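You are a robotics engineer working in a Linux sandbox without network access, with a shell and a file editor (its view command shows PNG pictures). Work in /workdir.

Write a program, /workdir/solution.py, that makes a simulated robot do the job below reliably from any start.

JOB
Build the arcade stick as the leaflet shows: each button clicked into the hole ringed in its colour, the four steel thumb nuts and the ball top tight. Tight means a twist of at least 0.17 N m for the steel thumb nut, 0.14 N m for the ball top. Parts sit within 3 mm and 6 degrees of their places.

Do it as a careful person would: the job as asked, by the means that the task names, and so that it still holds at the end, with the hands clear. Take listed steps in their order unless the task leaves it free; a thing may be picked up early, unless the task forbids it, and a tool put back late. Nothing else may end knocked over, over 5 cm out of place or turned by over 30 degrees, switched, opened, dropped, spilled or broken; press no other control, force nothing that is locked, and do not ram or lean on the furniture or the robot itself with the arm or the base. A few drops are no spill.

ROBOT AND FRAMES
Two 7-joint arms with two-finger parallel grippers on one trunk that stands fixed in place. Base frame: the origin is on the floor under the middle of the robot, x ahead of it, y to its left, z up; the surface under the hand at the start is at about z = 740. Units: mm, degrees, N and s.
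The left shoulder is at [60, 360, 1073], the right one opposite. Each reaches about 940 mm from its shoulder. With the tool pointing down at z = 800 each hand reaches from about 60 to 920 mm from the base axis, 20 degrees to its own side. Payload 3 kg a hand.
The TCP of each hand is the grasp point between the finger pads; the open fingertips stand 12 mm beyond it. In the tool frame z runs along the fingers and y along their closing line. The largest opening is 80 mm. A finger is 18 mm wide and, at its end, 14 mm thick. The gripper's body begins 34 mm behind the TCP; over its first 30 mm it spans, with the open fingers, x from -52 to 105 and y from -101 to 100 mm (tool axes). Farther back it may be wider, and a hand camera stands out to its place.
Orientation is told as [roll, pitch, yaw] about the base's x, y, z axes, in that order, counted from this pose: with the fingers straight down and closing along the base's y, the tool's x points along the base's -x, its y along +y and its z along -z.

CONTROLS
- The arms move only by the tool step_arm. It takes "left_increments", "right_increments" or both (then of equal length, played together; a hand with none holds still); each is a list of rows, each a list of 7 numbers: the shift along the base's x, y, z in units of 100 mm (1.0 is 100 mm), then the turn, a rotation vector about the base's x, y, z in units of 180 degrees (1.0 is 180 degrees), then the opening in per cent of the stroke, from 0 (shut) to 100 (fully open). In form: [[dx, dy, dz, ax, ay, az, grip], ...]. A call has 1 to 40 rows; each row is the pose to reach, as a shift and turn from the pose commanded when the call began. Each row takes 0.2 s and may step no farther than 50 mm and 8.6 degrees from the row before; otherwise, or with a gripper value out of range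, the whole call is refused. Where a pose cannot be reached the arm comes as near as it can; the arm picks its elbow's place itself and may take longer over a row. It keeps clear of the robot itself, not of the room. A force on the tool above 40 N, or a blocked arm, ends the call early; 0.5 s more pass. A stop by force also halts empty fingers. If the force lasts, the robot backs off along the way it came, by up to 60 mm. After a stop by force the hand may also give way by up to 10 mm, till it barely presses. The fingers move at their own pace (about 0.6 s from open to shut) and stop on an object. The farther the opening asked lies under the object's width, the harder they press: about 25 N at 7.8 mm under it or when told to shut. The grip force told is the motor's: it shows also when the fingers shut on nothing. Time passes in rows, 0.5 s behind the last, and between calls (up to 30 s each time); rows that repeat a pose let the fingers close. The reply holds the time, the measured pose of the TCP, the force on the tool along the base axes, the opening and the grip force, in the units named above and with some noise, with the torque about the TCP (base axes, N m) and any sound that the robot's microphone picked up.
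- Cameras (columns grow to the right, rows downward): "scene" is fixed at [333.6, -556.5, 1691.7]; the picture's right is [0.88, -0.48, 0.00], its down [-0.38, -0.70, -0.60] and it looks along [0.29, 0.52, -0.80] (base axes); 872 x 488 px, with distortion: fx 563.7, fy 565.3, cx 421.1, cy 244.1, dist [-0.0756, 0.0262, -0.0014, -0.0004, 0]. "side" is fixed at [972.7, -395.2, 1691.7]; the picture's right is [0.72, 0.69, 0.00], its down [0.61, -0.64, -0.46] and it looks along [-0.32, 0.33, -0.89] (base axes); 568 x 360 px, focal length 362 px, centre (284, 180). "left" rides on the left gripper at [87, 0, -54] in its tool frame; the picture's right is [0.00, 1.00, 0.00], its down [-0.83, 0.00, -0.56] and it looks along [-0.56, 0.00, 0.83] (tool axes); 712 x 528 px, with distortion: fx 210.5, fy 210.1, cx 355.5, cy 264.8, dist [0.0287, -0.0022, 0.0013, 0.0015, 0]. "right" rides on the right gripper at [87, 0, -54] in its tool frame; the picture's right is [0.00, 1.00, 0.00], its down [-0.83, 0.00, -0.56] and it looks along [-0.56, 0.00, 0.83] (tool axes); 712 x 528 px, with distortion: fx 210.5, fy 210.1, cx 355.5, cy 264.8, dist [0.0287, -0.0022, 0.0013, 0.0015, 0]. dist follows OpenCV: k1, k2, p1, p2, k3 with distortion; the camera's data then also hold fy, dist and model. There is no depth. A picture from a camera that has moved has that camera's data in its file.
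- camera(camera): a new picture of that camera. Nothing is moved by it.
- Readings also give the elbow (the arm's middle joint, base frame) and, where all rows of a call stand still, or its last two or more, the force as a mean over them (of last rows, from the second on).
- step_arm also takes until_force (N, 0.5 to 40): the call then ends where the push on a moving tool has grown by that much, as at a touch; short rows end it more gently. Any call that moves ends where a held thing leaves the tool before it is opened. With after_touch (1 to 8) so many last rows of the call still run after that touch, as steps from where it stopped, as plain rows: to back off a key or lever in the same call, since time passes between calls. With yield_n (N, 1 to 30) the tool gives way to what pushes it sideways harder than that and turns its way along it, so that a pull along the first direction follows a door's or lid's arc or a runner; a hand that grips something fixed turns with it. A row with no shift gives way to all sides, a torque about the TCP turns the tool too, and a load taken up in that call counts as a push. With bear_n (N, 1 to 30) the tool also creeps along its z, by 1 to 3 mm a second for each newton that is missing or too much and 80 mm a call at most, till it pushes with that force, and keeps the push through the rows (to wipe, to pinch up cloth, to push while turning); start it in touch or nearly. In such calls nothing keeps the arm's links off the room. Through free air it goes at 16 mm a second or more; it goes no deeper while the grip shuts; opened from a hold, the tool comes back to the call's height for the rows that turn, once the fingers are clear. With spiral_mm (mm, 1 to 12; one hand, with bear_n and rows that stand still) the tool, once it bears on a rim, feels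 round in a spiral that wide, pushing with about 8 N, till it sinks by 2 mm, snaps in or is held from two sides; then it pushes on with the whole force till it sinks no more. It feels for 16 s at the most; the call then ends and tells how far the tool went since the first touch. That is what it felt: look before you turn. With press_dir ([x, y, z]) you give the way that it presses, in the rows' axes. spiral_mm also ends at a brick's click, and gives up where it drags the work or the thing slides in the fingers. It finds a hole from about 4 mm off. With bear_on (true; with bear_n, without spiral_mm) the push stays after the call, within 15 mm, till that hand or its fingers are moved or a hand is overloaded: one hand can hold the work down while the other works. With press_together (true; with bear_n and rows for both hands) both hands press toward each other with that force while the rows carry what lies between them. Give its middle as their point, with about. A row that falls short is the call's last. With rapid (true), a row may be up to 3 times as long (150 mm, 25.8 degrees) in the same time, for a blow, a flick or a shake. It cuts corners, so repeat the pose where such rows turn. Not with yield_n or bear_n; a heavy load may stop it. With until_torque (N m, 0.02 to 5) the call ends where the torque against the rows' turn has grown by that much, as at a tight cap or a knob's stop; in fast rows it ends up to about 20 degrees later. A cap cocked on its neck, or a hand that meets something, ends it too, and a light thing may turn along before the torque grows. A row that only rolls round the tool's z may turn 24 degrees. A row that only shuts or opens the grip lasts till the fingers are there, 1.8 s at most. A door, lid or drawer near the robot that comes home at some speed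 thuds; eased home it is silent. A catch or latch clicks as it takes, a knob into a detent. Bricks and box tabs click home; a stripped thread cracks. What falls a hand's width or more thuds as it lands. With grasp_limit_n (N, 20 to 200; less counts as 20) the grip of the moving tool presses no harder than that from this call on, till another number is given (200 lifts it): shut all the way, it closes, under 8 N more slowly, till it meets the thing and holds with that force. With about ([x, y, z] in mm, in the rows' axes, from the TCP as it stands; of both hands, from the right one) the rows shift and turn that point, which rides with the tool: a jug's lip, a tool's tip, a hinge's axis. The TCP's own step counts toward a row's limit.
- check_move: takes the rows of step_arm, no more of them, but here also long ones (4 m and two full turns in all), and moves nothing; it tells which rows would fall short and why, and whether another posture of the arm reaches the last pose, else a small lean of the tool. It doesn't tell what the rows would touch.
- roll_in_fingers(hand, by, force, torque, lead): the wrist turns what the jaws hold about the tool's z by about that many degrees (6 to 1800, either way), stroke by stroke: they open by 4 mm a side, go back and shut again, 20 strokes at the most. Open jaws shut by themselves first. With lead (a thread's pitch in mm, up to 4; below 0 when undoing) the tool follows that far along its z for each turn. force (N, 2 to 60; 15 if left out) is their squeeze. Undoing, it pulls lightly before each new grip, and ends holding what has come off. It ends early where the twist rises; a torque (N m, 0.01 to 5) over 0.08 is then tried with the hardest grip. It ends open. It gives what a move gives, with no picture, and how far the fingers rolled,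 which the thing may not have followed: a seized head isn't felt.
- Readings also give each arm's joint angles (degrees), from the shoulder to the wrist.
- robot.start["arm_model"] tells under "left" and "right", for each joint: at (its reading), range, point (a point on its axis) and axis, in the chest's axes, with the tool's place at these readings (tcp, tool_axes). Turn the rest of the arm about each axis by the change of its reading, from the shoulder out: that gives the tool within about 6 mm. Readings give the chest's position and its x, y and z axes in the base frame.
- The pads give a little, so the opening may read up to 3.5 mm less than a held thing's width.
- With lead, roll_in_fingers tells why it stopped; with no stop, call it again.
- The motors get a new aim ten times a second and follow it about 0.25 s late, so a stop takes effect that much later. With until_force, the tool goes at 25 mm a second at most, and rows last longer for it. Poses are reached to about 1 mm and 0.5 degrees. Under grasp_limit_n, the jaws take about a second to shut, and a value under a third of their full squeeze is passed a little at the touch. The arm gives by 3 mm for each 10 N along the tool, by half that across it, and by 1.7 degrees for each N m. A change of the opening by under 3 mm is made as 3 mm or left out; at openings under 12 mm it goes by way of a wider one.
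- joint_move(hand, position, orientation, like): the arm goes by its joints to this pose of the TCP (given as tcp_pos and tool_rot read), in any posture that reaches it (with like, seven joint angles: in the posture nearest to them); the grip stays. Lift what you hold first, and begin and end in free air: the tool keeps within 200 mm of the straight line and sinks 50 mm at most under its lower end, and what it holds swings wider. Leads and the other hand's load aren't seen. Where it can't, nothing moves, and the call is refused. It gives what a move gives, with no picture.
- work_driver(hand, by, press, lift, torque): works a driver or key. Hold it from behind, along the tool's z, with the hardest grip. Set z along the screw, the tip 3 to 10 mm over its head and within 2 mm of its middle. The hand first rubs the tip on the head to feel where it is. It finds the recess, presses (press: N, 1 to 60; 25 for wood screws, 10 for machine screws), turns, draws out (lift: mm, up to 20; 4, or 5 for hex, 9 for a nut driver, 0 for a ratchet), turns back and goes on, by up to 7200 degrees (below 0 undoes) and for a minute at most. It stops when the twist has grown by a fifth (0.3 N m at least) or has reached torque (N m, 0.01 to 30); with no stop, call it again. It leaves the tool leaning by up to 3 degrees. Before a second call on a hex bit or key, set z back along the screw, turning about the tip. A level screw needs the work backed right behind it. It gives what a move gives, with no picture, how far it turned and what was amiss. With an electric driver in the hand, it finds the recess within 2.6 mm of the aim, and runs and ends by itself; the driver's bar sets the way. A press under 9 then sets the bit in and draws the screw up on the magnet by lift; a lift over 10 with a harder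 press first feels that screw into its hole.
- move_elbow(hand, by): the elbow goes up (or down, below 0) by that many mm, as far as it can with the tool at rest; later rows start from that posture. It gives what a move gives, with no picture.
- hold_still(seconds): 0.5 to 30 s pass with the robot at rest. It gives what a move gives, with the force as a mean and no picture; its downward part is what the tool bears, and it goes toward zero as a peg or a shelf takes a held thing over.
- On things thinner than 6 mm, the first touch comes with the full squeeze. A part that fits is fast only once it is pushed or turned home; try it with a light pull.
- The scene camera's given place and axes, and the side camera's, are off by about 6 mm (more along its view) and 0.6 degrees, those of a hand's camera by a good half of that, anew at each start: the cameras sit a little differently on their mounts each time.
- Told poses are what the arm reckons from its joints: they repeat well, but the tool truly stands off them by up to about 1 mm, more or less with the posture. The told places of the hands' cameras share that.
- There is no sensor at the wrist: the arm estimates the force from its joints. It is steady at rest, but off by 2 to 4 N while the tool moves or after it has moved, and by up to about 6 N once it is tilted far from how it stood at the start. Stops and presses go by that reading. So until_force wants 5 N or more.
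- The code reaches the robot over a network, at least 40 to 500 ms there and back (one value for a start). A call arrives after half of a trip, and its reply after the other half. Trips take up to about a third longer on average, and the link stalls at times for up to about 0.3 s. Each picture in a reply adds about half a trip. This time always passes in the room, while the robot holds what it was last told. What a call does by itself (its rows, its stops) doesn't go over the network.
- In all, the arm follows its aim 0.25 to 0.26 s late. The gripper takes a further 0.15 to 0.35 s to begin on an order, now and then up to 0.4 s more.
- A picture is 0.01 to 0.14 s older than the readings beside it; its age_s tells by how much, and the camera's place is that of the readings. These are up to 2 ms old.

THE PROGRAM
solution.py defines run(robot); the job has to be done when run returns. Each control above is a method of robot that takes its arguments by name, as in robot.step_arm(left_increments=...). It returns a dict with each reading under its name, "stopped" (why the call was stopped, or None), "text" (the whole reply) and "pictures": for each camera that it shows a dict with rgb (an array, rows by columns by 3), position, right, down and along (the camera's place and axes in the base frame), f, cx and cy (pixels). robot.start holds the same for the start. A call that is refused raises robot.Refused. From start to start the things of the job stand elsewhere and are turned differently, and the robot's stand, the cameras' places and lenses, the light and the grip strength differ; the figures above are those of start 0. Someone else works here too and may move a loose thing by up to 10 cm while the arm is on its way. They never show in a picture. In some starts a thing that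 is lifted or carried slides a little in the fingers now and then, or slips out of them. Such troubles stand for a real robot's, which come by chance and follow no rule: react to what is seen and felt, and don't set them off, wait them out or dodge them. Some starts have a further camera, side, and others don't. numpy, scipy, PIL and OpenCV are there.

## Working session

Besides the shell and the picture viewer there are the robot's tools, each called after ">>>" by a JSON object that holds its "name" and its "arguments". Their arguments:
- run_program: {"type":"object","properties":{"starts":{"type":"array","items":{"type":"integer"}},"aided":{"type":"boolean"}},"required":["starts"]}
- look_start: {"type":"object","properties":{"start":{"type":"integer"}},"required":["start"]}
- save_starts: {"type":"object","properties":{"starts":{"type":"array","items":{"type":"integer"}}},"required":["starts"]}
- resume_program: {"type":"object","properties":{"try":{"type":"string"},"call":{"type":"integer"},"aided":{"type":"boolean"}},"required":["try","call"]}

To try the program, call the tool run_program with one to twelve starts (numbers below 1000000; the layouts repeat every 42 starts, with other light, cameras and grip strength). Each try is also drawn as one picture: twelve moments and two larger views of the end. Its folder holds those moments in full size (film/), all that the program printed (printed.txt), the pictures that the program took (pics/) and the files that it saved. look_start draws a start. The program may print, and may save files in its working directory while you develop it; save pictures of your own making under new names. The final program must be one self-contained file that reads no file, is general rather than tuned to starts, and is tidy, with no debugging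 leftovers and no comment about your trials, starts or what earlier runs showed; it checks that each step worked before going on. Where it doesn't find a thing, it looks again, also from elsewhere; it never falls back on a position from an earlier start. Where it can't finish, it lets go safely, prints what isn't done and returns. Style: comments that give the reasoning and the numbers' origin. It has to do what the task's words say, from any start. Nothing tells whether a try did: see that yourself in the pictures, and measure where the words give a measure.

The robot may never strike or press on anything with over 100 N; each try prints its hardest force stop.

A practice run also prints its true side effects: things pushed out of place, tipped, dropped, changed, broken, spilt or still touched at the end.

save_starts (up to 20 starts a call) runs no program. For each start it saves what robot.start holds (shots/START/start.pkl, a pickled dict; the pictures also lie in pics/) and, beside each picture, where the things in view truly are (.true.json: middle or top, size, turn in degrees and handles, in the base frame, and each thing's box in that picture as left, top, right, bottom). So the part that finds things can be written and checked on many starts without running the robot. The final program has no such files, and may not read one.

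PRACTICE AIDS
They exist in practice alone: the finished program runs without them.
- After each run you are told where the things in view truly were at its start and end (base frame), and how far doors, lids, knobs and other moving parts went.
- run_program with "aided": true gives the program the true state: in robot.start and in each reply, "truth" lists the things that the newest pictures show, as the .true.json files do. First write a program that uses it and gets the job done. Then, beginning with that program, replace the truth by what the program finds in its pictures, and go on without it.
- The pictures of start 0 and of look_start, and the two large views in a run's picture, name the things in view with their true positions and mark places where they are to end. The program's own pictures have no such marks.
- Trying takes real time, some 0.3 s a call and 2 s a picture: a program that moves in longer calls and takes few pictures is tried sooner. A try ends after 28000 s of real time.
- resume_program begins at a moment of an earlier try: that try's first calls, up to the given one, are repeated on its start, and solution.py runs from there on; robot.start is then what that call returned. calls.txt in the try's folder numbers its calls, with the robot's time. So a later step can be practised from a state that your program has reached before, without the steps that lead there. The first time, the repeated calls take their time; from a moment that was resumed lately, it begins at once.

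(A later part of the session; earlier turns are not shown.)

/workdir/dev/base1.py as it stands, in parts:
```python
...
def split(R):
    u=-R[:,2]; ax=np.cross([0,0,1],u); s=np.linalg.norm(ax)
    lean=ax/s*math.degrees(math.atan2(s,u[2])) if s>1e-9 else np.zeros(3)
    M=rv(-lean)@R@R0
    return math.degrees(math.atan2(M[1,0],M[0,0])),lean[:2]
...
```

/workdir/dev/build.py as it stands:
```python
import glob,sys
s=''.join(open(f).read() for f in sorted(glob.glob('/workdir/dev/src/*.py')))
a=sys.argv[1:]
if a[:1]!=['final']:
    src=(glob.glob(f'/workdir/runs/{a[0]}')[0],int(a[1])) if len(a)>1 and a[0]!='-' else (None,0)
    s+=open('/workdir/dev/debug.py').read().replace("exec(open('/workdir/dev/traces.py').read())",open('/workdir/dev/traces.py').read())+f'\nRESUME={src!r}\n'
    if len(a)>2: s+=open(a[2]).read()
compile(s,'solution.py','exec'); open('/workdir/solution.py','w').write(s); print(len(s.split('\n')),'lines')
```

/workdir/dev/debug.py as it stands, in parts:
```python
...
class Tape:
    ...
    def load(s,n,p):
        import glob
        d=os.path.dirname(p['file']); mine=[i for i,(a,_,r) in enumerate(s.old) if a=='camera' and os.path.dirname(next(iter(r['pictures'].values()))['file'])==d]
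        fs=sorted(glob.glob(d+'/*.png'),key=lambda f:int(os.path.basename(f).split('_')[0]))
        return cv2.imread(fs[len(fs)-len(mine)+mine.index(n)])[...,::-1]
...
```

>>> {"name": "resume_program", "arguments": {"try": "runs/049_start51", "call": 56, "aided": true}}

```text
start 51: the program ran to its end; ended at 132 s after 13 calls; force stops 0; side effects: as encoder is still touched; picture: runs/051_start51/film.png
truly, at the start (base frame, mm): lever unit middle [737.0, 208.0, 780.0], turned 86.0 degrees; encoder board middle [755.0, 96.0, 759.0], turned 52.0 degrees; shaft sleeve middle [641.0, 268.0, 757.0], turned 178.0 degrees; dust washer middle [737.0, -28.0, 757.0], turned -90.0 degrees; control panel middle [638.0, 390.0, 768.0], turned -6.0 degrees; steel thumb nut middle [412.0, -242.0, 746.0], turned -142.0 degrees; steel thumb nut middle [584.0, -328.0, 746.0], turned 172.0 degrees; steel thumb nut middle [712.0, -89.0, 746.0], turned -103.0 degrees; steel thumb nut middle [753.0, -167.0, 746.0], turned 3.0 degrees; red arcade button middle [650.0, -65.0, 755.0], turned 99.0 degrees; yellow arcade button middle [436.0, -72.0, 755.0], turned -89.0 degrees; blue arcade button middle [522.0, -264.0, 755.0], turned 101.0 degrees; white arcade button middle [702.0, -204.0, 755.0], turned -49.0 degrees; blue arcade button middle [611.0, -150.0, 755.0], turned -124.0 degrees; white arcade button middle [694.0, -274.0, 755.0], turned -94.0 degrees; red arcade button middle [791.0, -317.0, 755.0], turned -143.0 degrees
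truly, at the end (base frame, mm): lever unit middle [737.0, 208.0, 780.0], turned 86.0 degrees; encoder board middle [411.0, 64.0, 800.0], turned 23.0 degrees; shaft sleeve middle [641.0, 268.0, 757.0], turned 178.0 degrees; dust washer middle [737.0, -28.0, 757.0], turned -90.0 degrees; control panel middle [638.0, 390.0, 768.0], turned -6.0 degrees; steel thumb nut middle [412.0, -242.0, 746.0], turned -142.0 degrees; steel thumb nut middle [584.0, -328.0, 746.0], turned 172.0 degrees; steel thumb nut middle [712.0, -89.0, 746.0], turned -103.0 degrees; steel thumb nut middle [753.0, -167.0, 746.0], turned 3.0 degrees; red arcade button middle [650.0, -65.0, 755.0], turned 99.0 degrees; yellow arcade button middle [436.0, -72.0, 755.0], turned -89.0 degrees; blue arcade button middle [522.0, -264.0, 755.0], turned 101.0 degrees; white arcade button middle [702.0, -204.0, 755.0], turned -49.0 degrees; blue arcade button middle [611.0, -150.0, 755.0], turned -124.0 degrees; white arcade button middle [694.0, -274.0, 755.0], turned -94.0 degrees; red arcade button middle [791.0, -317.0, 755.0], turned -143.0 degrees
0.0 [742.2, 95.5, 794.0] 62.3 [0.9, -1.0, -0.4]  [([754.0, 96.0, 785.0], 52.0, [80.0, 36.0, 12.0])]
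1.5 [718.4, 95.2, 823.1] 62.3 [2.7, -1.3, 3.1]  [([731.0, 96.0, 815.0], 52.0, [80.0, 36.0, 12.0])]
3.1 [648.0, 91.4, 824.0] 61.9 [3.2, -0.4, 2.3]  [([661.0, 90.0, 816.0], 46.0, [80.0, 36.0, 12.0])]
4.7 [580.4, 85.9, 820.8] 61.9 [2.4, 0.6, 2.6]  [([593.0, 83.0, 813.0], 40.0, [80.0, 36.0, 12.0])]
6.5 [512.1, 80.2, 820.5] 61.9 [1.9, -0.9, 0.7]  [([525.0, 76.0, 813.0], 33.0, [80.0, 36.0, 12.0])]
8.2 [443.6, 73.9, 818.8] 61.9 [1.1, -0.4, 2.2]  [([457.0, 69.0, 812.0], 27.0, [80.0, 36.0, 12.0])]
9.8 [398.8, 70.2, 806.1] 61.9 [2.2, -1.0, 3.1]  [([411.0, 64.0, 800.0], 23.0, [80.0, 36.0, 12.0])]
calls 1 real 14 cpu 0
```

```bash
cd /workdir/dev; cat > x11.py <<'EOF'

def _run(robot):
    robot=robot.r; t0=robot.start['time_s']
    run,c={111:('049_start43',57),167:('049_start46',82),122:('049_start51',57)}[min((111,167,122),key=lambda t:abs(t-t0))]
    log=pickle.load(open(f'/workdir/runs/{run}/log.pkl','rb')); (key,rows),=log[c][1].items(); h=key.split('_')[0]
    def show(r):
        t=robot.camera(camera=h).get('truth',[]); t=t['things'] if isinstance(t,dict) else t
        print(round(r['time_s']-t0,1),r[h+'_tcp_pos'],r[h+'_grip_width'],r[h+'_contact_force'],(r['stopped'] or '')[:60],[(x['centre'],x['yaw']) for x in t if 'board' in x['name']])
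    show(robot.step_arm(**{key:rows}))
EOF
python3 build.py - 0 x11.py; tail -5 ../runs/049_start43/calls.txt | cut -c1-200; sed -n '55,60p' ../runs/049_start43/calls.txt | cut -c1-200
```

```text
1873 lines
155 270.8 s camera
156 272.4 s step_arm
157 272.5 s camera
158 277.1 s step_arm
159 280.4 s step_arm
55 110.0 s camera
56 111.4 s step_arm
57 114.9 s step_arm
58 116.6 s step_arm
59 118.0 s step_arm
60 120.5 s step_arm
```

>>> {"name": "resume_program", "arguments": {"try": "runs/049_start43", "call": 56, "aided": true}}

```text
start 43: the program ran to its end; ended at 116 s after 2 calls; force stops 0; side effects: as encoder is still touched; picture: runs/052_start43/film.png
truly, at the start (base frame, mm): lever unit middle [738.0, 211.0, 780.0], turned 7.0 degrees; encoder board middle [741.0, 94.0, 758.0], turned -10.0 degrees; shaft sleeve middle [661.0, -65.0, 757.0], turned -50.0 degrees; dust washer middle [763.0, -23.0, 757.0], turned -85.0 degrees; control panel middle [571.0, 371.0, 768.0], turned -6.0 degrees; steel thumb nut middle [382.0, -180.0, 746.0], turned -18.0 degrees; steel thumb nut middle [523.0, -238.0, 746.0], turned 149.0 degrees; steel thumb nut middle [624.0, -197.0, 746.0], turned -112.0 degrees; steel thumb nut middle [703.0, -224.0, 746.0], turned 82.0 degrees; red arcade button middle [756.0, -177.0, 755.0], turned -3.0 degrees; yellow arcade button middle [538.0, -87.0, 755.0], turned 76.0 degrees; blue arcade button middle [378.0, 52.0, 755.0], turned 12.0 degrees; white arcade button middle [900.0, -200.0, 755.0], turned 161.0 degrees; blue arcade button middle [435.0, -60.0, 755.0], turned -102.0 degrees; white arcade button middle [663.0, -142.0, 755.0], turned -46.0 degrees; red arcade button middle [732.0, -100.0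, 755.0], turned -121.0 degrees
truly, at the end (base frame, mm): lever unit middle [738.0, 211.0, 780.0], turned 7.0 degrees; encoder board middle [363.0, 199.0, 797.0], turned -68.0 degrees; shaft sleeve middle [661.0, -65.0, 757.0], turned -50.0 degrees; dust washer middle [763.0, -23.0, 757.0], turned -85.0 degrees; control panel middle [571.0, 371.0, 768.0], turned -6.0 degrees; steel thumb nut middle [382.0, -180.0, 746.0], turned -18.0 degrees; steel thumb nut middle [523.0, -238.0, 746.0], turned 149.0 degrees; steel thumb nut middle [624.0, -197.0, 746.0], turned -112.0 degrees; steel thumb nut middle [703.0, -224.0, 746.0], turned 82.0 degrees; red arcade button middle [756.0, -177.0, 755.0], turned -3.0 degrees; yellow arcade button middle [538.0, -87.0, 755.0], turned 76.0 degrees; blue arcade button middle [378.0, 52.0, 755.0], turned 12.0 degrees; blue arcade button middle [435.0, -60.0, 755.0], turned -102.0 degrees; white arcade button middle [663.0, -142.0, 755.0], turned -46.0 degrees; red arcade button middle [732.0, -100.0, 755.0], turned -121.0 degrees; yellow arcade button middle [446.0, 92.0, 755.0], turned 19.0 degrees
4.9 [358.1, 215.0, 801.5] 34.3 [2.5, -0.6, -1.0]  [([363.0, 199.0, 797.0], -68.0)]
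calls 1 real 4 cpu 1
```

```bash
cd /workdir/dev; wc -l src/*; ls; cat src/a_geometry.py src/b_models.py
```

```text
  218 src/a_geometry.py
  133 src/b_models.py
  189 src/c_vision.py
  252 src/d_find.py
  195 src/e_arm.py
  204 src/f_plan.py
  311 src/g_bench.py
  270 src/h_job.py
 1772 total
__pycache__
base0.py
base1.py
build.py
debug.py
e1.py
ed.py
fix0L.npy
fix0R.npy
grip.txt
hdr.py
lg.py
lib.py
m1.py
m2.py
m3.py
m4.py
m5.py
m6.py
mkj.py
replay.py
src
t.py
t10.py
t11.py
t12.py
t13.py
t14.py
t15.py
t16.py
t17.py
t18.py
t2.py
t3.py
t4.py
t5.py
t6.py
t7.py
t8.py
t9.py
t_feas.py
t_find.py
t_layout.py
t_leaf.py
t_plan.py
tr.sh
traces.py
v1.py
view.py
vis0.py
x1.py
x10.py
x11.py
x2.py
x3.py
x4.py
x5.py
x6.py
x7.py
x8.py
x9.py
"""Builds the arcade stick in the leaflet's order, with the two hand cameras as its eyes.

Every part is a small solid model that is fitted to the edges in the pictures. A grasp is
chosen by reach and by clearance from all known things; the held part and its place are then
measured in one picture, and the part is set in by touch. Units: mm, degrees, N, N m.
"""
import copy
import dataclasses
import functools
import itertools
import math

import cv2
import numpy as np
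from scipy.ndimage import maximum_filter1d
from scipy.optimize import linear_sum_assignment
from scipy.spatial.transform import Rotation

TABLE_Z = 740.0
UP = np.array([0.0, 0.0, 1.0])


# ---------------------------------------------------------------- poses (4 x 4 matrices)

def shift(x, y, z):
    pose = np.eye(4)
    pose[:3, 3] = x, y, z
    return pose


def turn(x, y, z):
    """The pose that turns by this rotation vector."""
    pose = np.eye(4)
    pose[:3, :3] = cv2.Rodrigues(np.radians([float(x), float(y), float(z)]))[0]
    return pose


def upright(x, y, z, yaw=0.0):
    return shift(x, y, z) @ turn(0, 0, yaw)


def inverse(pose):
    return np.linalg.inv(pose)


def carry(pose, points):
    return np.asarray(points, float) @ pose[:3, :3].T + pose[:3, 3]


def yaw_of(pose):
    return math.degrees(math.atan2(pose[1, 0] - pose[0, 1], pose[0, 0] + pose[1, 1]))


def tilt_of(pose):
    return math.degrees(math.acos(np.clip(pose[2, 2], -1, 1)))


def rotvec_of(pose):
    return Rotation.from_matrix(pose[:3, :3]).as_rotvec(degrees=True)


def wrap(angle, period=360.0):
    return (angle + period / 2) % period - period / 2


def gap(a, b):
    """The level distance between two poses."""
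    return float(np.linalg.norm(a[:2, 3] - b[:2, 3]))


def unit(vectors):
    return vectors / np.maximum(np.linalg.norm(vectors, axis=-1, keepdims=True), 1e-9)


# ---------------------------------------------------------------- solid models
# A curve is a pair of arrays: points on it, and its directions there.

def circle(x, y, z, radius):
    angles = np.linspace(0, 2 * np.pi, int(np.clip(2.6 * radius, 12, 36)), endpoint=False)
    cos, sin = np.cos(angles), np.sin(angles)
    return (np.stack([x + radius * cos, y + radius * sin, z + 0 * cos], 1),
            np.stack([-sin, cos, 0 * cos], 1))


def line(start, end):
    start, end = np.array(start, float), np.array(end, float)
    count = int(np.clip(1.2 * math.sqrt(np.linalg.norm(end - start)), 1, 20))
    share = np.linspace(0.05, 0.95, 2 * count + 1)[1::2, None]
    return start + share * (end - start), np.tile(unit(end - start), (count, 1))


def join(curves):
    return tuple(np.concatenate(arrays) for arrays in zip(*curves))


def rectangle(x0, x1, y0, y1, z):
    corners = [(x0, y0, z), (x1, y0, z), (x1, y1, z), (x0, y1, z)]
    return join(line(corners[k - 1], corners[k]) for k in range(4))


def span(low, high, step):
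    return np.linspace(low, high, int(math.ceil((high - low) / step)) + 1)


def grid(*axes):
    return np.stack(np.meshgrid(*axes, indexing="ij"), -1).reshape(-1, len(axes))


def slab(start, way, low, high):
    """The stretch of the rays start + t * way that lies between low and high."""
    way = np.where(np.abs(way) < 1e-9, 1e-9, way)
    first, second = (low - start) / way, (high - start) / way
    return np.minimum(first, second), np.maximum(first, second)


class Box:
    def __init__(self, x0, x1, y0, y1, z0, z1):
        self.low = np.array([min(x0, x1), min(y0, y1), min(z0, z1)], float)
        self.high = np.array([max(x0, x1), max(y0, y1), max(z0, z1)], float)
        self.corners = grid(*zip(self.low, self.high))

    def edges(self, eye):
        """Its silhouette: the edges at which a face toward the eye meets one that is turned away."""
        facing = np.where(self.corners == self.low, eye < self.low, eye > self.high)
        return join(line(a, b) for (a, faces), (b, _) in itertools.combinations(zip(self.corners, facing), 2)
                    if np.count_nonzero(a != b) == 1 and np.count_nonzero(faces[a == b]) == 1)

    def hides(self, points, eye, grow):
        enter, leave = slab(points, eye - points, self.low - grow, self.high + grow)
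        return np.maximum(enter.max(1), 0) < np.minimum(leave.min(1), 1)

    def filling(self, step):
        return grid(*(span(low, high, step) for low, high in zip(self.low, self.high)))

    def distance(self, points):
        beyond = np.maximum(self.low - points, points - self.high)
        return np.linalg.norm(np.maximum(beyond, 0), axis=1) + np.minimum(beyond.max(1), 0)


class Cylinder:
    """An upright cylinder; its radius may be smaller by taper at the bottom."""

    def __init__(self, radius, z0, z1, x=0.0, y=0.0, taper=0.0):
        self.radius, self.foot, self.z0, self.z1 = radius, radius - taper, z0, z1
        self.axis = np.array([x, y], float)

    def edges(self, eye):
        curves = [circle(*self.axis, self.z0, self.foot), circle(*self.axis, self.z1, self.radius)]
        way = eye[:2] - self.axis
        if np.linalg.norm(way) > 1.2 * self.radius:
            aside = math.acos(self.radius / np.linalg.norm(way))
            for angle in math.atan2(way[1], way[0]) + np.array([-aside, aside]):
                out = np.array([math.cos(angle), math.sin(angle)])
                curves.append(line((*self.axis + self.foot * out, self.z0), (*self.axis + self.radius * out, self.z1)))
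        return join(curves)

    def hides(self, points, eye, grow):
        way, off = eye - points, points[:, :2] - self.axis
        enter, leave = slab(points[:, 2], way[:, 2], self.z0 - grow, self.z1 + grow)
        enter, leave = np.maximum(enter, 0), np.minimum(leave, 1)
        nearest = -(off * way[:, :2]).sum(1) / np.maximum((way[:, :2] ** 2).sum(1), 1e-9)
        miss = np.linalg.norm(off + np.clip(nearest, enter, leave)[:, None] * way[:, :2], axis=1)
        return (enter < leave) & (miss < self.foot + grow)

    def filling(self, step):
        rings = [circle(*self.axis, z, radius)[0] for z in span(self.z0, self.z1, step)
                 for radius in span(0, self.radius, step)[1:]]
        return np.concatenate(rings)


class Sphere:
    def __init__(self, radius, z):
        self.radius, self.middle = radius, np.array([0.0, 0.0, z])

    def edges(self, eye):
        way = eye - self.middle
        along, share = unit(way), self.radius / np.linalg.norm(way)
        across = unit(np.cross(along, [1.0, 0.0, 0.0] if abs(along[0]) < 0.7 else [0.0, 1.0, 0.0]))
        axes = np.array([across, np.cross(along, across), along])
        points, ways = circle(0, 0, self.radius * share, self.radius * math.sqrt(1 - share ** 2))
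        return self.middle + points @ axes, ways @ axes

    def hides(self, points, eye, grow):
        way, off = eye - points, points - self.middle
        nearest = np.clip(-(off * way).sum(1) / (way ** 2).sum(1), 0, 1)
        return np.linalg.norm(off + nearest[:, None] * way, axis=1) < self.radius + grow

    def filling(self, step):
        heights = span(-self.radius, self.radius, step)
        return np.concatenate([circle(0, 0, self.middle[2] + z, math.sqrt(self.radius ** 2 - z ** 2))[0]
                               for z in heights])


class Shape:
    """Solids, which hide things and are kept clear of, and the curves that pictures show of them:
    the marks, and the edges of those solids that are drawn (all, unless told otherwise)."""

    def __init__(self, solids, marks=(), drawn=None):
        self.solids, self.marks = list(solids), list(marks)
        self.drawn = self.solids if drawn is None else drawn

    def hides(self, points, eye, grow):
        hidden = np.zeros(len(points), bool)
        for solid in self.solids:
            hidden |= solid.hides(points, eye, grow)
        return hidden

    def outline(self, eye):
        """The curves that an eye at this point of the shape's own frame sees."""
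        curves = self.marks + [solid.edges(eye) for solid in self.drawn]
        points, ways = join(curves)
        seen = ~self.hides(points, eye, -0.15)
        return points[seen], ways[seen]

    def cloud(self):
        """Points all through the solids, close enough that no finger fits between them."""
        return np.concatenate([solid.filling(4.0) for solid in self.solids])


# ---------------------------------------------------------------- the parts
# Sizes measured on the kit. Each frame has its origin under the part's middle, z up.

STUDS = [(x, y) for x in (-112, 112) for y in (-67, 67)]
LEVER_HOLE = (-76, -4)
BIG_HOLES = [(-18, 8), (-18, -30), (20, 20), (20, -18), (58, 20), (58, -18), (96, 14), (96, -24)]
SMALL_HOLES = [(-8, 58), (26, 58)]
RIM_Z = 46.0          # top of the case's walls, on which the panel lies
PANEL_TOP = 4.0
STUD_TOP = 58.5
PITCH = 1.0           # of the studs' threads and the lever's
SHAFT_TOP = 81.0      # tip of the lever's thread over its own foot
WASHER_PEG = (-66, 0, 22)       # its top, on the tray


def case_shape():
    walls = [Box(-125, 125, side * 77, side * 80, 0, RIM_Z) for side in (-1, 1)]
    walls += [Box(side * 122, side * 125, -80, 80, 0, RIM_Z) for side in (-1, 1)]
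    posts = [Box(x / 112 * 102, x / 112 * 122, y / 67 * 57, y / 67 * 77, 0, RIM_Z) for x, y in STUDS]
    studs = [Cylinder(3, RIM_Z, STUD_TOP, x, y) for x, y in STUDS]
    marks = [rectangle(-125, 125, -80, 80, RIM_Z), rectangle(4, 86, -24, 14, 6.4)]     # rim, grey plate
    marks += [circle(x, -5, 14.3, 5) for x in (12, 78)]           # the board's standoffs
    return Shape(walls + posts + studs + [Box(-122, 122, -77, 77, 0, 6)], marks, drawn=studs)


def panel_shape():
    marks = [circle(x, y, PANEL_TOP, 18) for x, y in BIG_HOLES]     # the coloured rings
    marks += [circle(x, y, PANEL_TOP, 11.8) for x, y in SMALL_HOLES + [LEVER_HOLE]]
    marks += [circle(x, y, PANEL_TOP, 3.5) for x, y in STUDS]
    marks.append(rectangle(-142, 142, -80, 80, PANEL_TOP))
    return Shape([Box(-142, 142, -80, 80, 0, PANEL_TOP)], marks, drawn=[])


def button_shape(body, flange, plunger):
    """Body, flange and plunger, with their rounded rims where pictures show them; the top is at 30."""
    return Shape([Cylinder(body, 0.9, 22.6, taper=1.5), Cylinder(flange, 22.6, 24), Cylinder(plunger, 24, 29)])


def tray_shape():
    """The wooden tray, with pegs for the washer and the sleeve and two rails for the board."""
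    props = [Cylinder(5, 6, 22, -66), Cylinder(3.3, 6, 21, -22), Box(22, 27, -12, 12, 6, 15), Box(64, 69, -12, 12, 6, 15)]
    return Shape([Box(-95, 95, -35, 35, 0, 6)] + props, [rectangle(-95, 95, -35, 35, 6)], drawn=props)


def board_shape():
    """The circuit board with its USB socket and its long connector."""
    solids = [Box(-40, 40, -18, 18, 0, 1.7), Box(10, 22, 2, 17, 1.7, 11.7), Box(-22, 22, -16, -9, 1.7, 10.7)]
    return Shape(solids, [circle(-33, 0, 1.7, 1.9), circle(33, 0, 1.7, 2.9)], drawn=solids[:1])


def lever_shape():
    solids = [Box(-28, 28, -28, 28, 0, 25.5), Cylinder(10.5, 25.5, 33), Cylinder(4.5, 33, 73), Cylinder(3, 73, SHAFT_TOP)]
    return Shape(solids, [rectangle(-28, 28, -28, 28, 25.5)], drawn=solids[2:])


TABLE, RED, YELLOW, BLUE, DARK, PALE, WOOD, UNSEEN = range(8)       # kinds of colour in a picture


@dataclasses.dataclass(eq=False)
class Kind:
    name: str
    count: int
    shape: Shape
    colours: tuple      # what its pixels look like; the first is the commonest
    size: tuple         # length and width seen from above; no width for a round thing
    levels: tuple       # heights over its foot that its body fills
    feet: tuple = (0,)  # heights over the table at which it may be found


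def button_kind(name, colour):
    return Kind(name + " button", 2, button_shape(14.6, 16.5, 12.2), (colour,), (31, 0), (10, 23))


CASE = Kind("case", 1, case_shape(), (DARK, PALE), (250, 160), (4, 44))
PANEL = Kind("panel", 1, panel_shape(), (PALE, DARK), (284, 160), (4,), feet=(26,))
TRAY = Kind("tray", 1, tray_shape(), (WOOD, DARK, BLUE), (190, 70), (6,))
BOARD = Kind("board", 1, board_shape(), (BLUE, PALE, DARK), (80, 36), (2,), feet=(2, 9, 16))
LEVER = Kind("lever", 1, lever_shape(), (PALE, DARK), (56, 56), (10, 25))
NUT = Kind("thumb nut", 4, Shape([Cylinder(8, 0, 3.5), Cylinder(11, 3.5, 12.7)], [circle(0, 0, 12.7, 2.8)]),
           (PALE, DARK), (22, 0), (7, 12))
SLEEVE = Kind("sleeve", 1, Shape([Cylinder(6.6, 0, 34.8)], [circle(0, 0, 34.8, 4.7)]), (DARK,), (13.5, 0), (10, 30),
              feet=(0, 6))
WASHER = Kind("washer", 1, Shape([Cylinder(19, 0, 2)], [circle(0, 0, 2, 7.3)]), (DARK,), (38, 0), (2,), feet=(16, 6, 0))
BALL = Kind("ball top", 1, Shape([Sphere(16.85, 16)]), (RED,), (34, 0), (16,))
SMALL_BUTTON = Kind("black button", 2, button_shape(11.6, 13.5, 9.4), (DARK,), (25, 0), (10, 23))
BUTTONS = {colour: button_kind(name, colour)
           for name, colour in (("red", RED), ("yellow", YELLOW), ("blue", BLUE), ("white", PALE))}
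LEAFLET = Kind("leaflet", 1, Shape([Box(-150, 150, -210, 210, -2, 0)], [rectangle(-150, 150, -210, 210, 0)], drawn=[]),
               (PALE,), (310, 420), (0,))
PANEL_REST = Kind("panel's rest", 1, Shape([Box(-142, 142, -80, 80, -4, 0)]), (DARK,), (0, 0), (0,))
KINDS = [CASE, PANEL, TRAY, BOARD, LEVER, *BUTTONS.values(), SMALL_BUTTON, BALL, NUT, SLEEVE, WASHER]


@dataclasses.dataclass(eq=False)
class Part:
    kind: Kind
    pose: np.ndarray
    score: float = 1.0

    @property
    def shape(self):
        return self.kind.shape


# ---------------------------------------------------------------- the gripper, in the tool's frame

TIP = 12.0      # the fingertips stand this far beyond the TCP


@functools.lru_cache(maxsize=64)
def finger_boxes(opening):
    """Each finger is 14 thick at its pad and flares to 26 on its way up to the body."""
    half = opening / 2
    return [Box(-9, 9, side * (half + inner), side * (half + outer), z0, z1) for side in (-1, 1)
            for inner, outer, z0, z1 in ((0, 14.3, -5.2, TIP), (6, 19, -11, -5.2), (10, 23, -17, -11), (12, 26.3, -36, -17))]


def finger_shape(opening):
    """What hides things from the hand's camera, which sees a pad end 9.6 beyond the TCP."""
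    boxes = copy.deepcopy(finger_boxes(opening))
    for box in boxes:
        box.high[2] = min(box.high[2], 9.6)
    return Shape(boxes + [Box(-60, 33, -102, 102, -120, -37)])


def pad_shape(opening):
    """The dark pads' clearest edges: toward the finger, at the tip and at the far upper corner."""
    edges = [((8.4, 1.5, 9.6), (8.4, 8, 9.6)), ((8.4, 9.4, -4), (8.4, 9.4, 8.5)),
             ((-7.5, 8, -5.8), (7.5, 8, -5.8)), ((-8.4, 1.5, -5.8), (-8.4, 7.5, -5.8))]
    ends = np.array(edges) + [0, opening / 2, 0]
    return Shape([], [line(*pair * [1, side, 1]) for pair in ends for side in (-1, 1)])
```

```bash
cd /workdir/dev; cat src/c_vision.py
```

```text
# ---------------------------------------------------------------- pictures

def camera_pose(picture):
    pose = shift(*picture["position"])
    pose[:3, :3] = Rotation.from_matrix(np.array([picture[k] for k in ("right", "down", "along")]).T).as_matrix()
    return pose


def tints(image):
    """Logarithms of red over green, of blue over green, and of green: shade changes only the last."""
    logs = np.log(image + 4)
    return logs[..., 0] - logs[..., 1], logs[..., 2] - logs[..., 1], logs[..., 1]


class View:
    """One picture of a hand's camera, with the tool's pose and opening at that moment."""

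    def __init__(self, picture, tool, mount, opening, table_tint=None):
        self.rgb, self.tool, self.opening = np.ascontiguousarray(picture["rgb"]), tool, opening
        self.focus = np.array([picture["f"], picture.get("fy", picture["f"])], float)
        self.centre = np.array([picture["cx"], picture["cy"]]) - 0.5    # told from the pixel's corner
        self.lens = np.array(picture.get("dist", np.zeros(5)), float)
        self.image = cv2.GaussianBlur(self.rgb.astype(np.float32), (0, 0), 0.6)
        self.fingers = finger_shape(opening)
        self.mount_at(mount)
        self.table_tint = self.commonest_tint() if table_tint is None else table_tint

    def mount_at(self, mount):
        self.camera = self.tool @ mount
        self.eye = self.camera[:3, 3]

    def from_tool(self):
        """The same picture with the tool's frame for a world, to fit what rides in the hand."""
        other = copy.copy(self)
        other.tool = np.eye(4)
        other.mount_at(inverse(self.tool) @ self.camera)
        return other

    def project(self, points):
        local = (points - self.eye) @ self.camera[:3, :3]
        depth = np.maximum(local[..., 2], 1e-3)
        x, y = local[..., 0] / depth, local[..., 1] / depth
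        k1, k2, p1, p2 = self.lens[:4]
        square = np.minimum(x * x + y * y, 9)       # beyond the picture the lens's model folds back
        radial = 1 + k1 * square + k2 * square ** 2
        return self.centre + self.focus * np.stack([x * radial + 2 * p1 * x * y + p2 * (square + 2 * x * x),
                                                    y * radial + 2 * p2 * x * y + p1 * (square + 2 * y * y)], -1)

    def rays(self, pixels):
        matrix = np.array([[self.focus[0], 0, self.centre[0]], [0, self.focus[1], self.centre[1]], [0, 0, 1]])
        flat = cv2.undistortPoints(np.asarray(pixels, float).reshape(-1, 1, 2), matrix, self.lens)[:, 0]
        return unit(np.hstack([flat, np.ones((len(flat), 1))])) @ self.camera[:3, :3].T

    def commonest_tint(self):
        """The tint that most of the table top straight under the camera has."""
        points = grid(np.arange(0, 200, 5.0), np.arange(-150, 150, 5.0), [TABLE_Z]) + [*self.eye[:2], 0]
        red, blue, _ = tints(self.sample(self.project(points[self.sees(points)])))
        samples = np.stack([red, blue], 1)
        alike = np.abs(samples[:, None] - samples).max(2) < 0.02
        return np.median(samples[alike[alike.sum(1).argmax()]], axis=0)

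    def colours(self):
        """Each pixel's kind of colour, judged against the table, which cancels light and cast."""
        red, blue, green = tints(cv2.GaussianBlur(self.image, (0, 0), 0.6))
        red, blue = red - self.table_tint[0], blue - self.table_tint[1]
        height, width = red.shape
        pixels = grid(np.arange(1.5, height, 4), np.arange(1.5, width, 4))[:, ::-1]
        covered = ~self.sees(self.eye + 1000 * self.rays(pixels), grow=1.5)
        covered = cv2.resize(covered.reshape(len(np.arange(1.5, height, 4)), -1).astype(np.uint8), (width, height))
        plain = (np.abs(red) < 0.03) & (np.abs(blue) < 0.03) & (covered == 0)
        light = green - np.percentile(green[plain] if plain.sum() > 2000 else green, 65)
        black = (light < -1.3) | ((light < -0.55) & (blue > 0.04))      # shadows keep the table's tint
        return np.select([covered > 0, red > 0.45, blue < -0.6, blue - red > 0.5, black,
                          blue > 0.04, (red > 0.08) & (blue < -0.1)],
                         [UNSEEN, RED, YELLOW, BLUE, DARK, PALE, WOOD], TABLE).astype(np.uint8)

    def colours_at(self, points):
        height, width = self.colours.shape
        pixels = np.clip(self.project(points) + 0.5, 0, [width - 1, height - 1]).astype(int)
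        return self.colours[pixels[..., 1], pixels[..., 0]]         # the picture's border is UNSEEN

    def inside(self, pixels, border):
        height, width = self.rgb.shape[:2]
        return ((pixels[..., 0] > border) & (pixels[..., 0] < width - 1 - border)
                & (pixels[..., 1] > border) & (pixels[..., 1] < height - 1 - border))

    def sees(self, points, others=(), grow=1.0):
        """Which points lie in the picture, hidden neither by the gripper nor by the other parts."""
        seen = self.inside(self.project(points), 6)
        for shape, pose in [(self.fingers, self.tool)] + [(part.shape, part.pose) for part in others]:
            back = inverse(pose)
            seen &= ~shape.hides(carry(back, points), carry(back, self.eye), grow if shape is self.fingers else -0.3)
        return seen

    def sample(self, pixels, image=None):
        image = self.image if image is None else image
        flat = pixels.reshape(len(pixels), -1, 2).astype(np.float32)
        values = cv2.remap(image, flat, None, cv2.INTER_LINEAR, borderMode=cv2.BORDER_REPLICATE)
        return values.reshape(pixels.shape[:-1] + image.shape[2:])

    def normals(self, points, ways):
        """The pixels of a curve, and the directions across it in the picture."""
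        pixels = self.project(points)
        along = unit(self.project(points + 0.05 * ways) - pixels)
        return pixels, np.stack([along[:, 1], -along[:, 0]], 1)

    def edge_offsets(self, pixels, normals, reach):
        """How far across the curve the clearest edge lies (pixels), and its contrast."""
        steps = np.arange(-reach - 0.75, reach + 0.76, 0.25)
        across = pixels[:, None] + steps[None, :, None] * normals[:, None]
        along = 0.8 * np.stack([-normals[:, 1], normals[:, 0]], 1)[:, None]
        profile = (self.sample(across - along) + self.sample(across) + self.sample(across + along)) / 3
        contrast, steps = np.linalg.norm(profile[:, 4:] - profile[:, :-4], axis=2), steps[2:-2]
        before, middle, after = contrast[:, :-2], contrast[:, 1:-1], contrast[:, 2:]
        # Of two edges the nearer one wins, unless the farther is much the clearer.
        merit = np.where((middle >= before) & (middle > after), middle, 0) / (1 + (steps[1:-1] / reach) ** 2)
        pick = np.arange(len(pixels)), merit.argmax(1)
        bend = np.minimum(before[pick] - 2 * middle[pick] + after[pick], -1e-6)
        offsets = steps[1:-1][pick[1]] + 0.125 * (before[pick] - after[pick]) / bend
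        return offsets, np.where(merit[pick] > 0, middle[pick], 0)


def visible_outline(shape, pose, view, others=(), grow=1.0):
    points, ways = shape.outline(carry(inverse(pose), view.eye))
    points, ways = carry(pose, points), ways @ pose[:3, :3].T
    seen = view.sees(points, others, grow)
    return points[seen], ways[seen]


def slide(shape, pose, views, reach, others=()):
    """Tries level shifts of a model up to reach (mm) and takes the one with most edges under it."""
    shifts = grid(span(-reach, reach, 1.2), span(-reach, reach, 1.2), [0.0])
    merit = -1e-3 * np.linalg.norm(shifts, axis=1)
    for view in views:
        points, ways = visible_outline(shape, pose, view, others)
        if len(points):
            normals, pixels = view.normals(points, ways)[1], view.project(points + shifts[:, None])
            contrast = np.linalg.norm(view.sample(pixels + 0.7 * normals) - view.sample(pixels - 0.7 * normals), axis=2)
            merit += (contrast / (contrast + 20)).sum(1)
    return shift(*shifts[merit.argmax()]) @ pose


EDGE_CONTRAST = 5.0     # grey levels a pixel; the grain stays under half of it
PER_DEGREE = np.array([1, 1, 1, *[math.pi / 180] * 3])


def edge_rows(shape, pose, view, reach, pivot, others=(), grow=1.0):
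    """A row for each point of a model's outline: the pixels that it goes across itself for each mm
    of shift and each degree of turn about pivot, the pixels to the edge, and the edge's weight."""
    points, ways = visible_outline(shape, pose, view, others, grow)
    if len(points) == 0:
        return np.zeros((0, 8))
    pixels, normals = view.normals(points, ways)
    offset, contrast = view.edge_offsets(pixels, normals, reach)
    per_mm = np.stack([((view.project(points + 0.1 * axis) - pixels) * normals).sum(1) / 0.1 for axis in np.eye(3)], 1)
    return np.column_stack([np.hstack([per_mm, np.cross(points - pivot, per_mm)]) * PER_DEGREE,
                            offset, np.where(contrast > EDGE_CONTRAST, contrast / (contrast + 15), 0)])


def solve(rows, spread, moved, reach):
    """Least squares, with Cauchy's weights against wrong edges, for unknowns that lie within about
    spread of where they began and have moved so far. Gives the next step and the share of edges found."""
    slopes, offsets, weights = rows[:, :-2], rows[:, -2], rows[:, -1]
    step, scale, firmness = 0 * moved, max(0.35, reach / 4), np.maximum(spread, 1e-4) ** -2
    for _ in range(8):
        trust = weights / (1 + ((offsets - slopes @ step) / scale) ** 2) / (2 * scale) ** 2
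        step = np.linalg.solve(slopes.T @ (trust[:, None] * slopes) + np.diag(firmness),
                               slopes.T @ (trust * offsets) - moved * firmness)
    return step, np.sum((weights > 0) & (np.abs(offsets - slopes @ step) < 0.8)) / max(len(rows), 1)


def nudged(pose, step):
    return shift(*pose[:3, 3] + step[:3]) @ turn(*step[3:]) @ shift(*-pose[:3, 3]) @ pose


def fit(shape, pose, views, spread, reach=4.0, others=()):
    """Moves a model onto the edges in the views; gives its pose and the share of edges found.

    spread: how far it may be off in x, y, z and about x, y, z (base axes). reach: in pixels.
    """
    moved = np.zeros(6)
    for width in np.geomspace(reach, 1.5, 6):
        rows = np.vstack([edge_rows(shape, pose, view, width, pose[:3, 3], others) for view in views])
        step, found = solve(rows, spread, moved, width)
        pose, moved = nudged(pose, step), moved + step
    return pose, found
```

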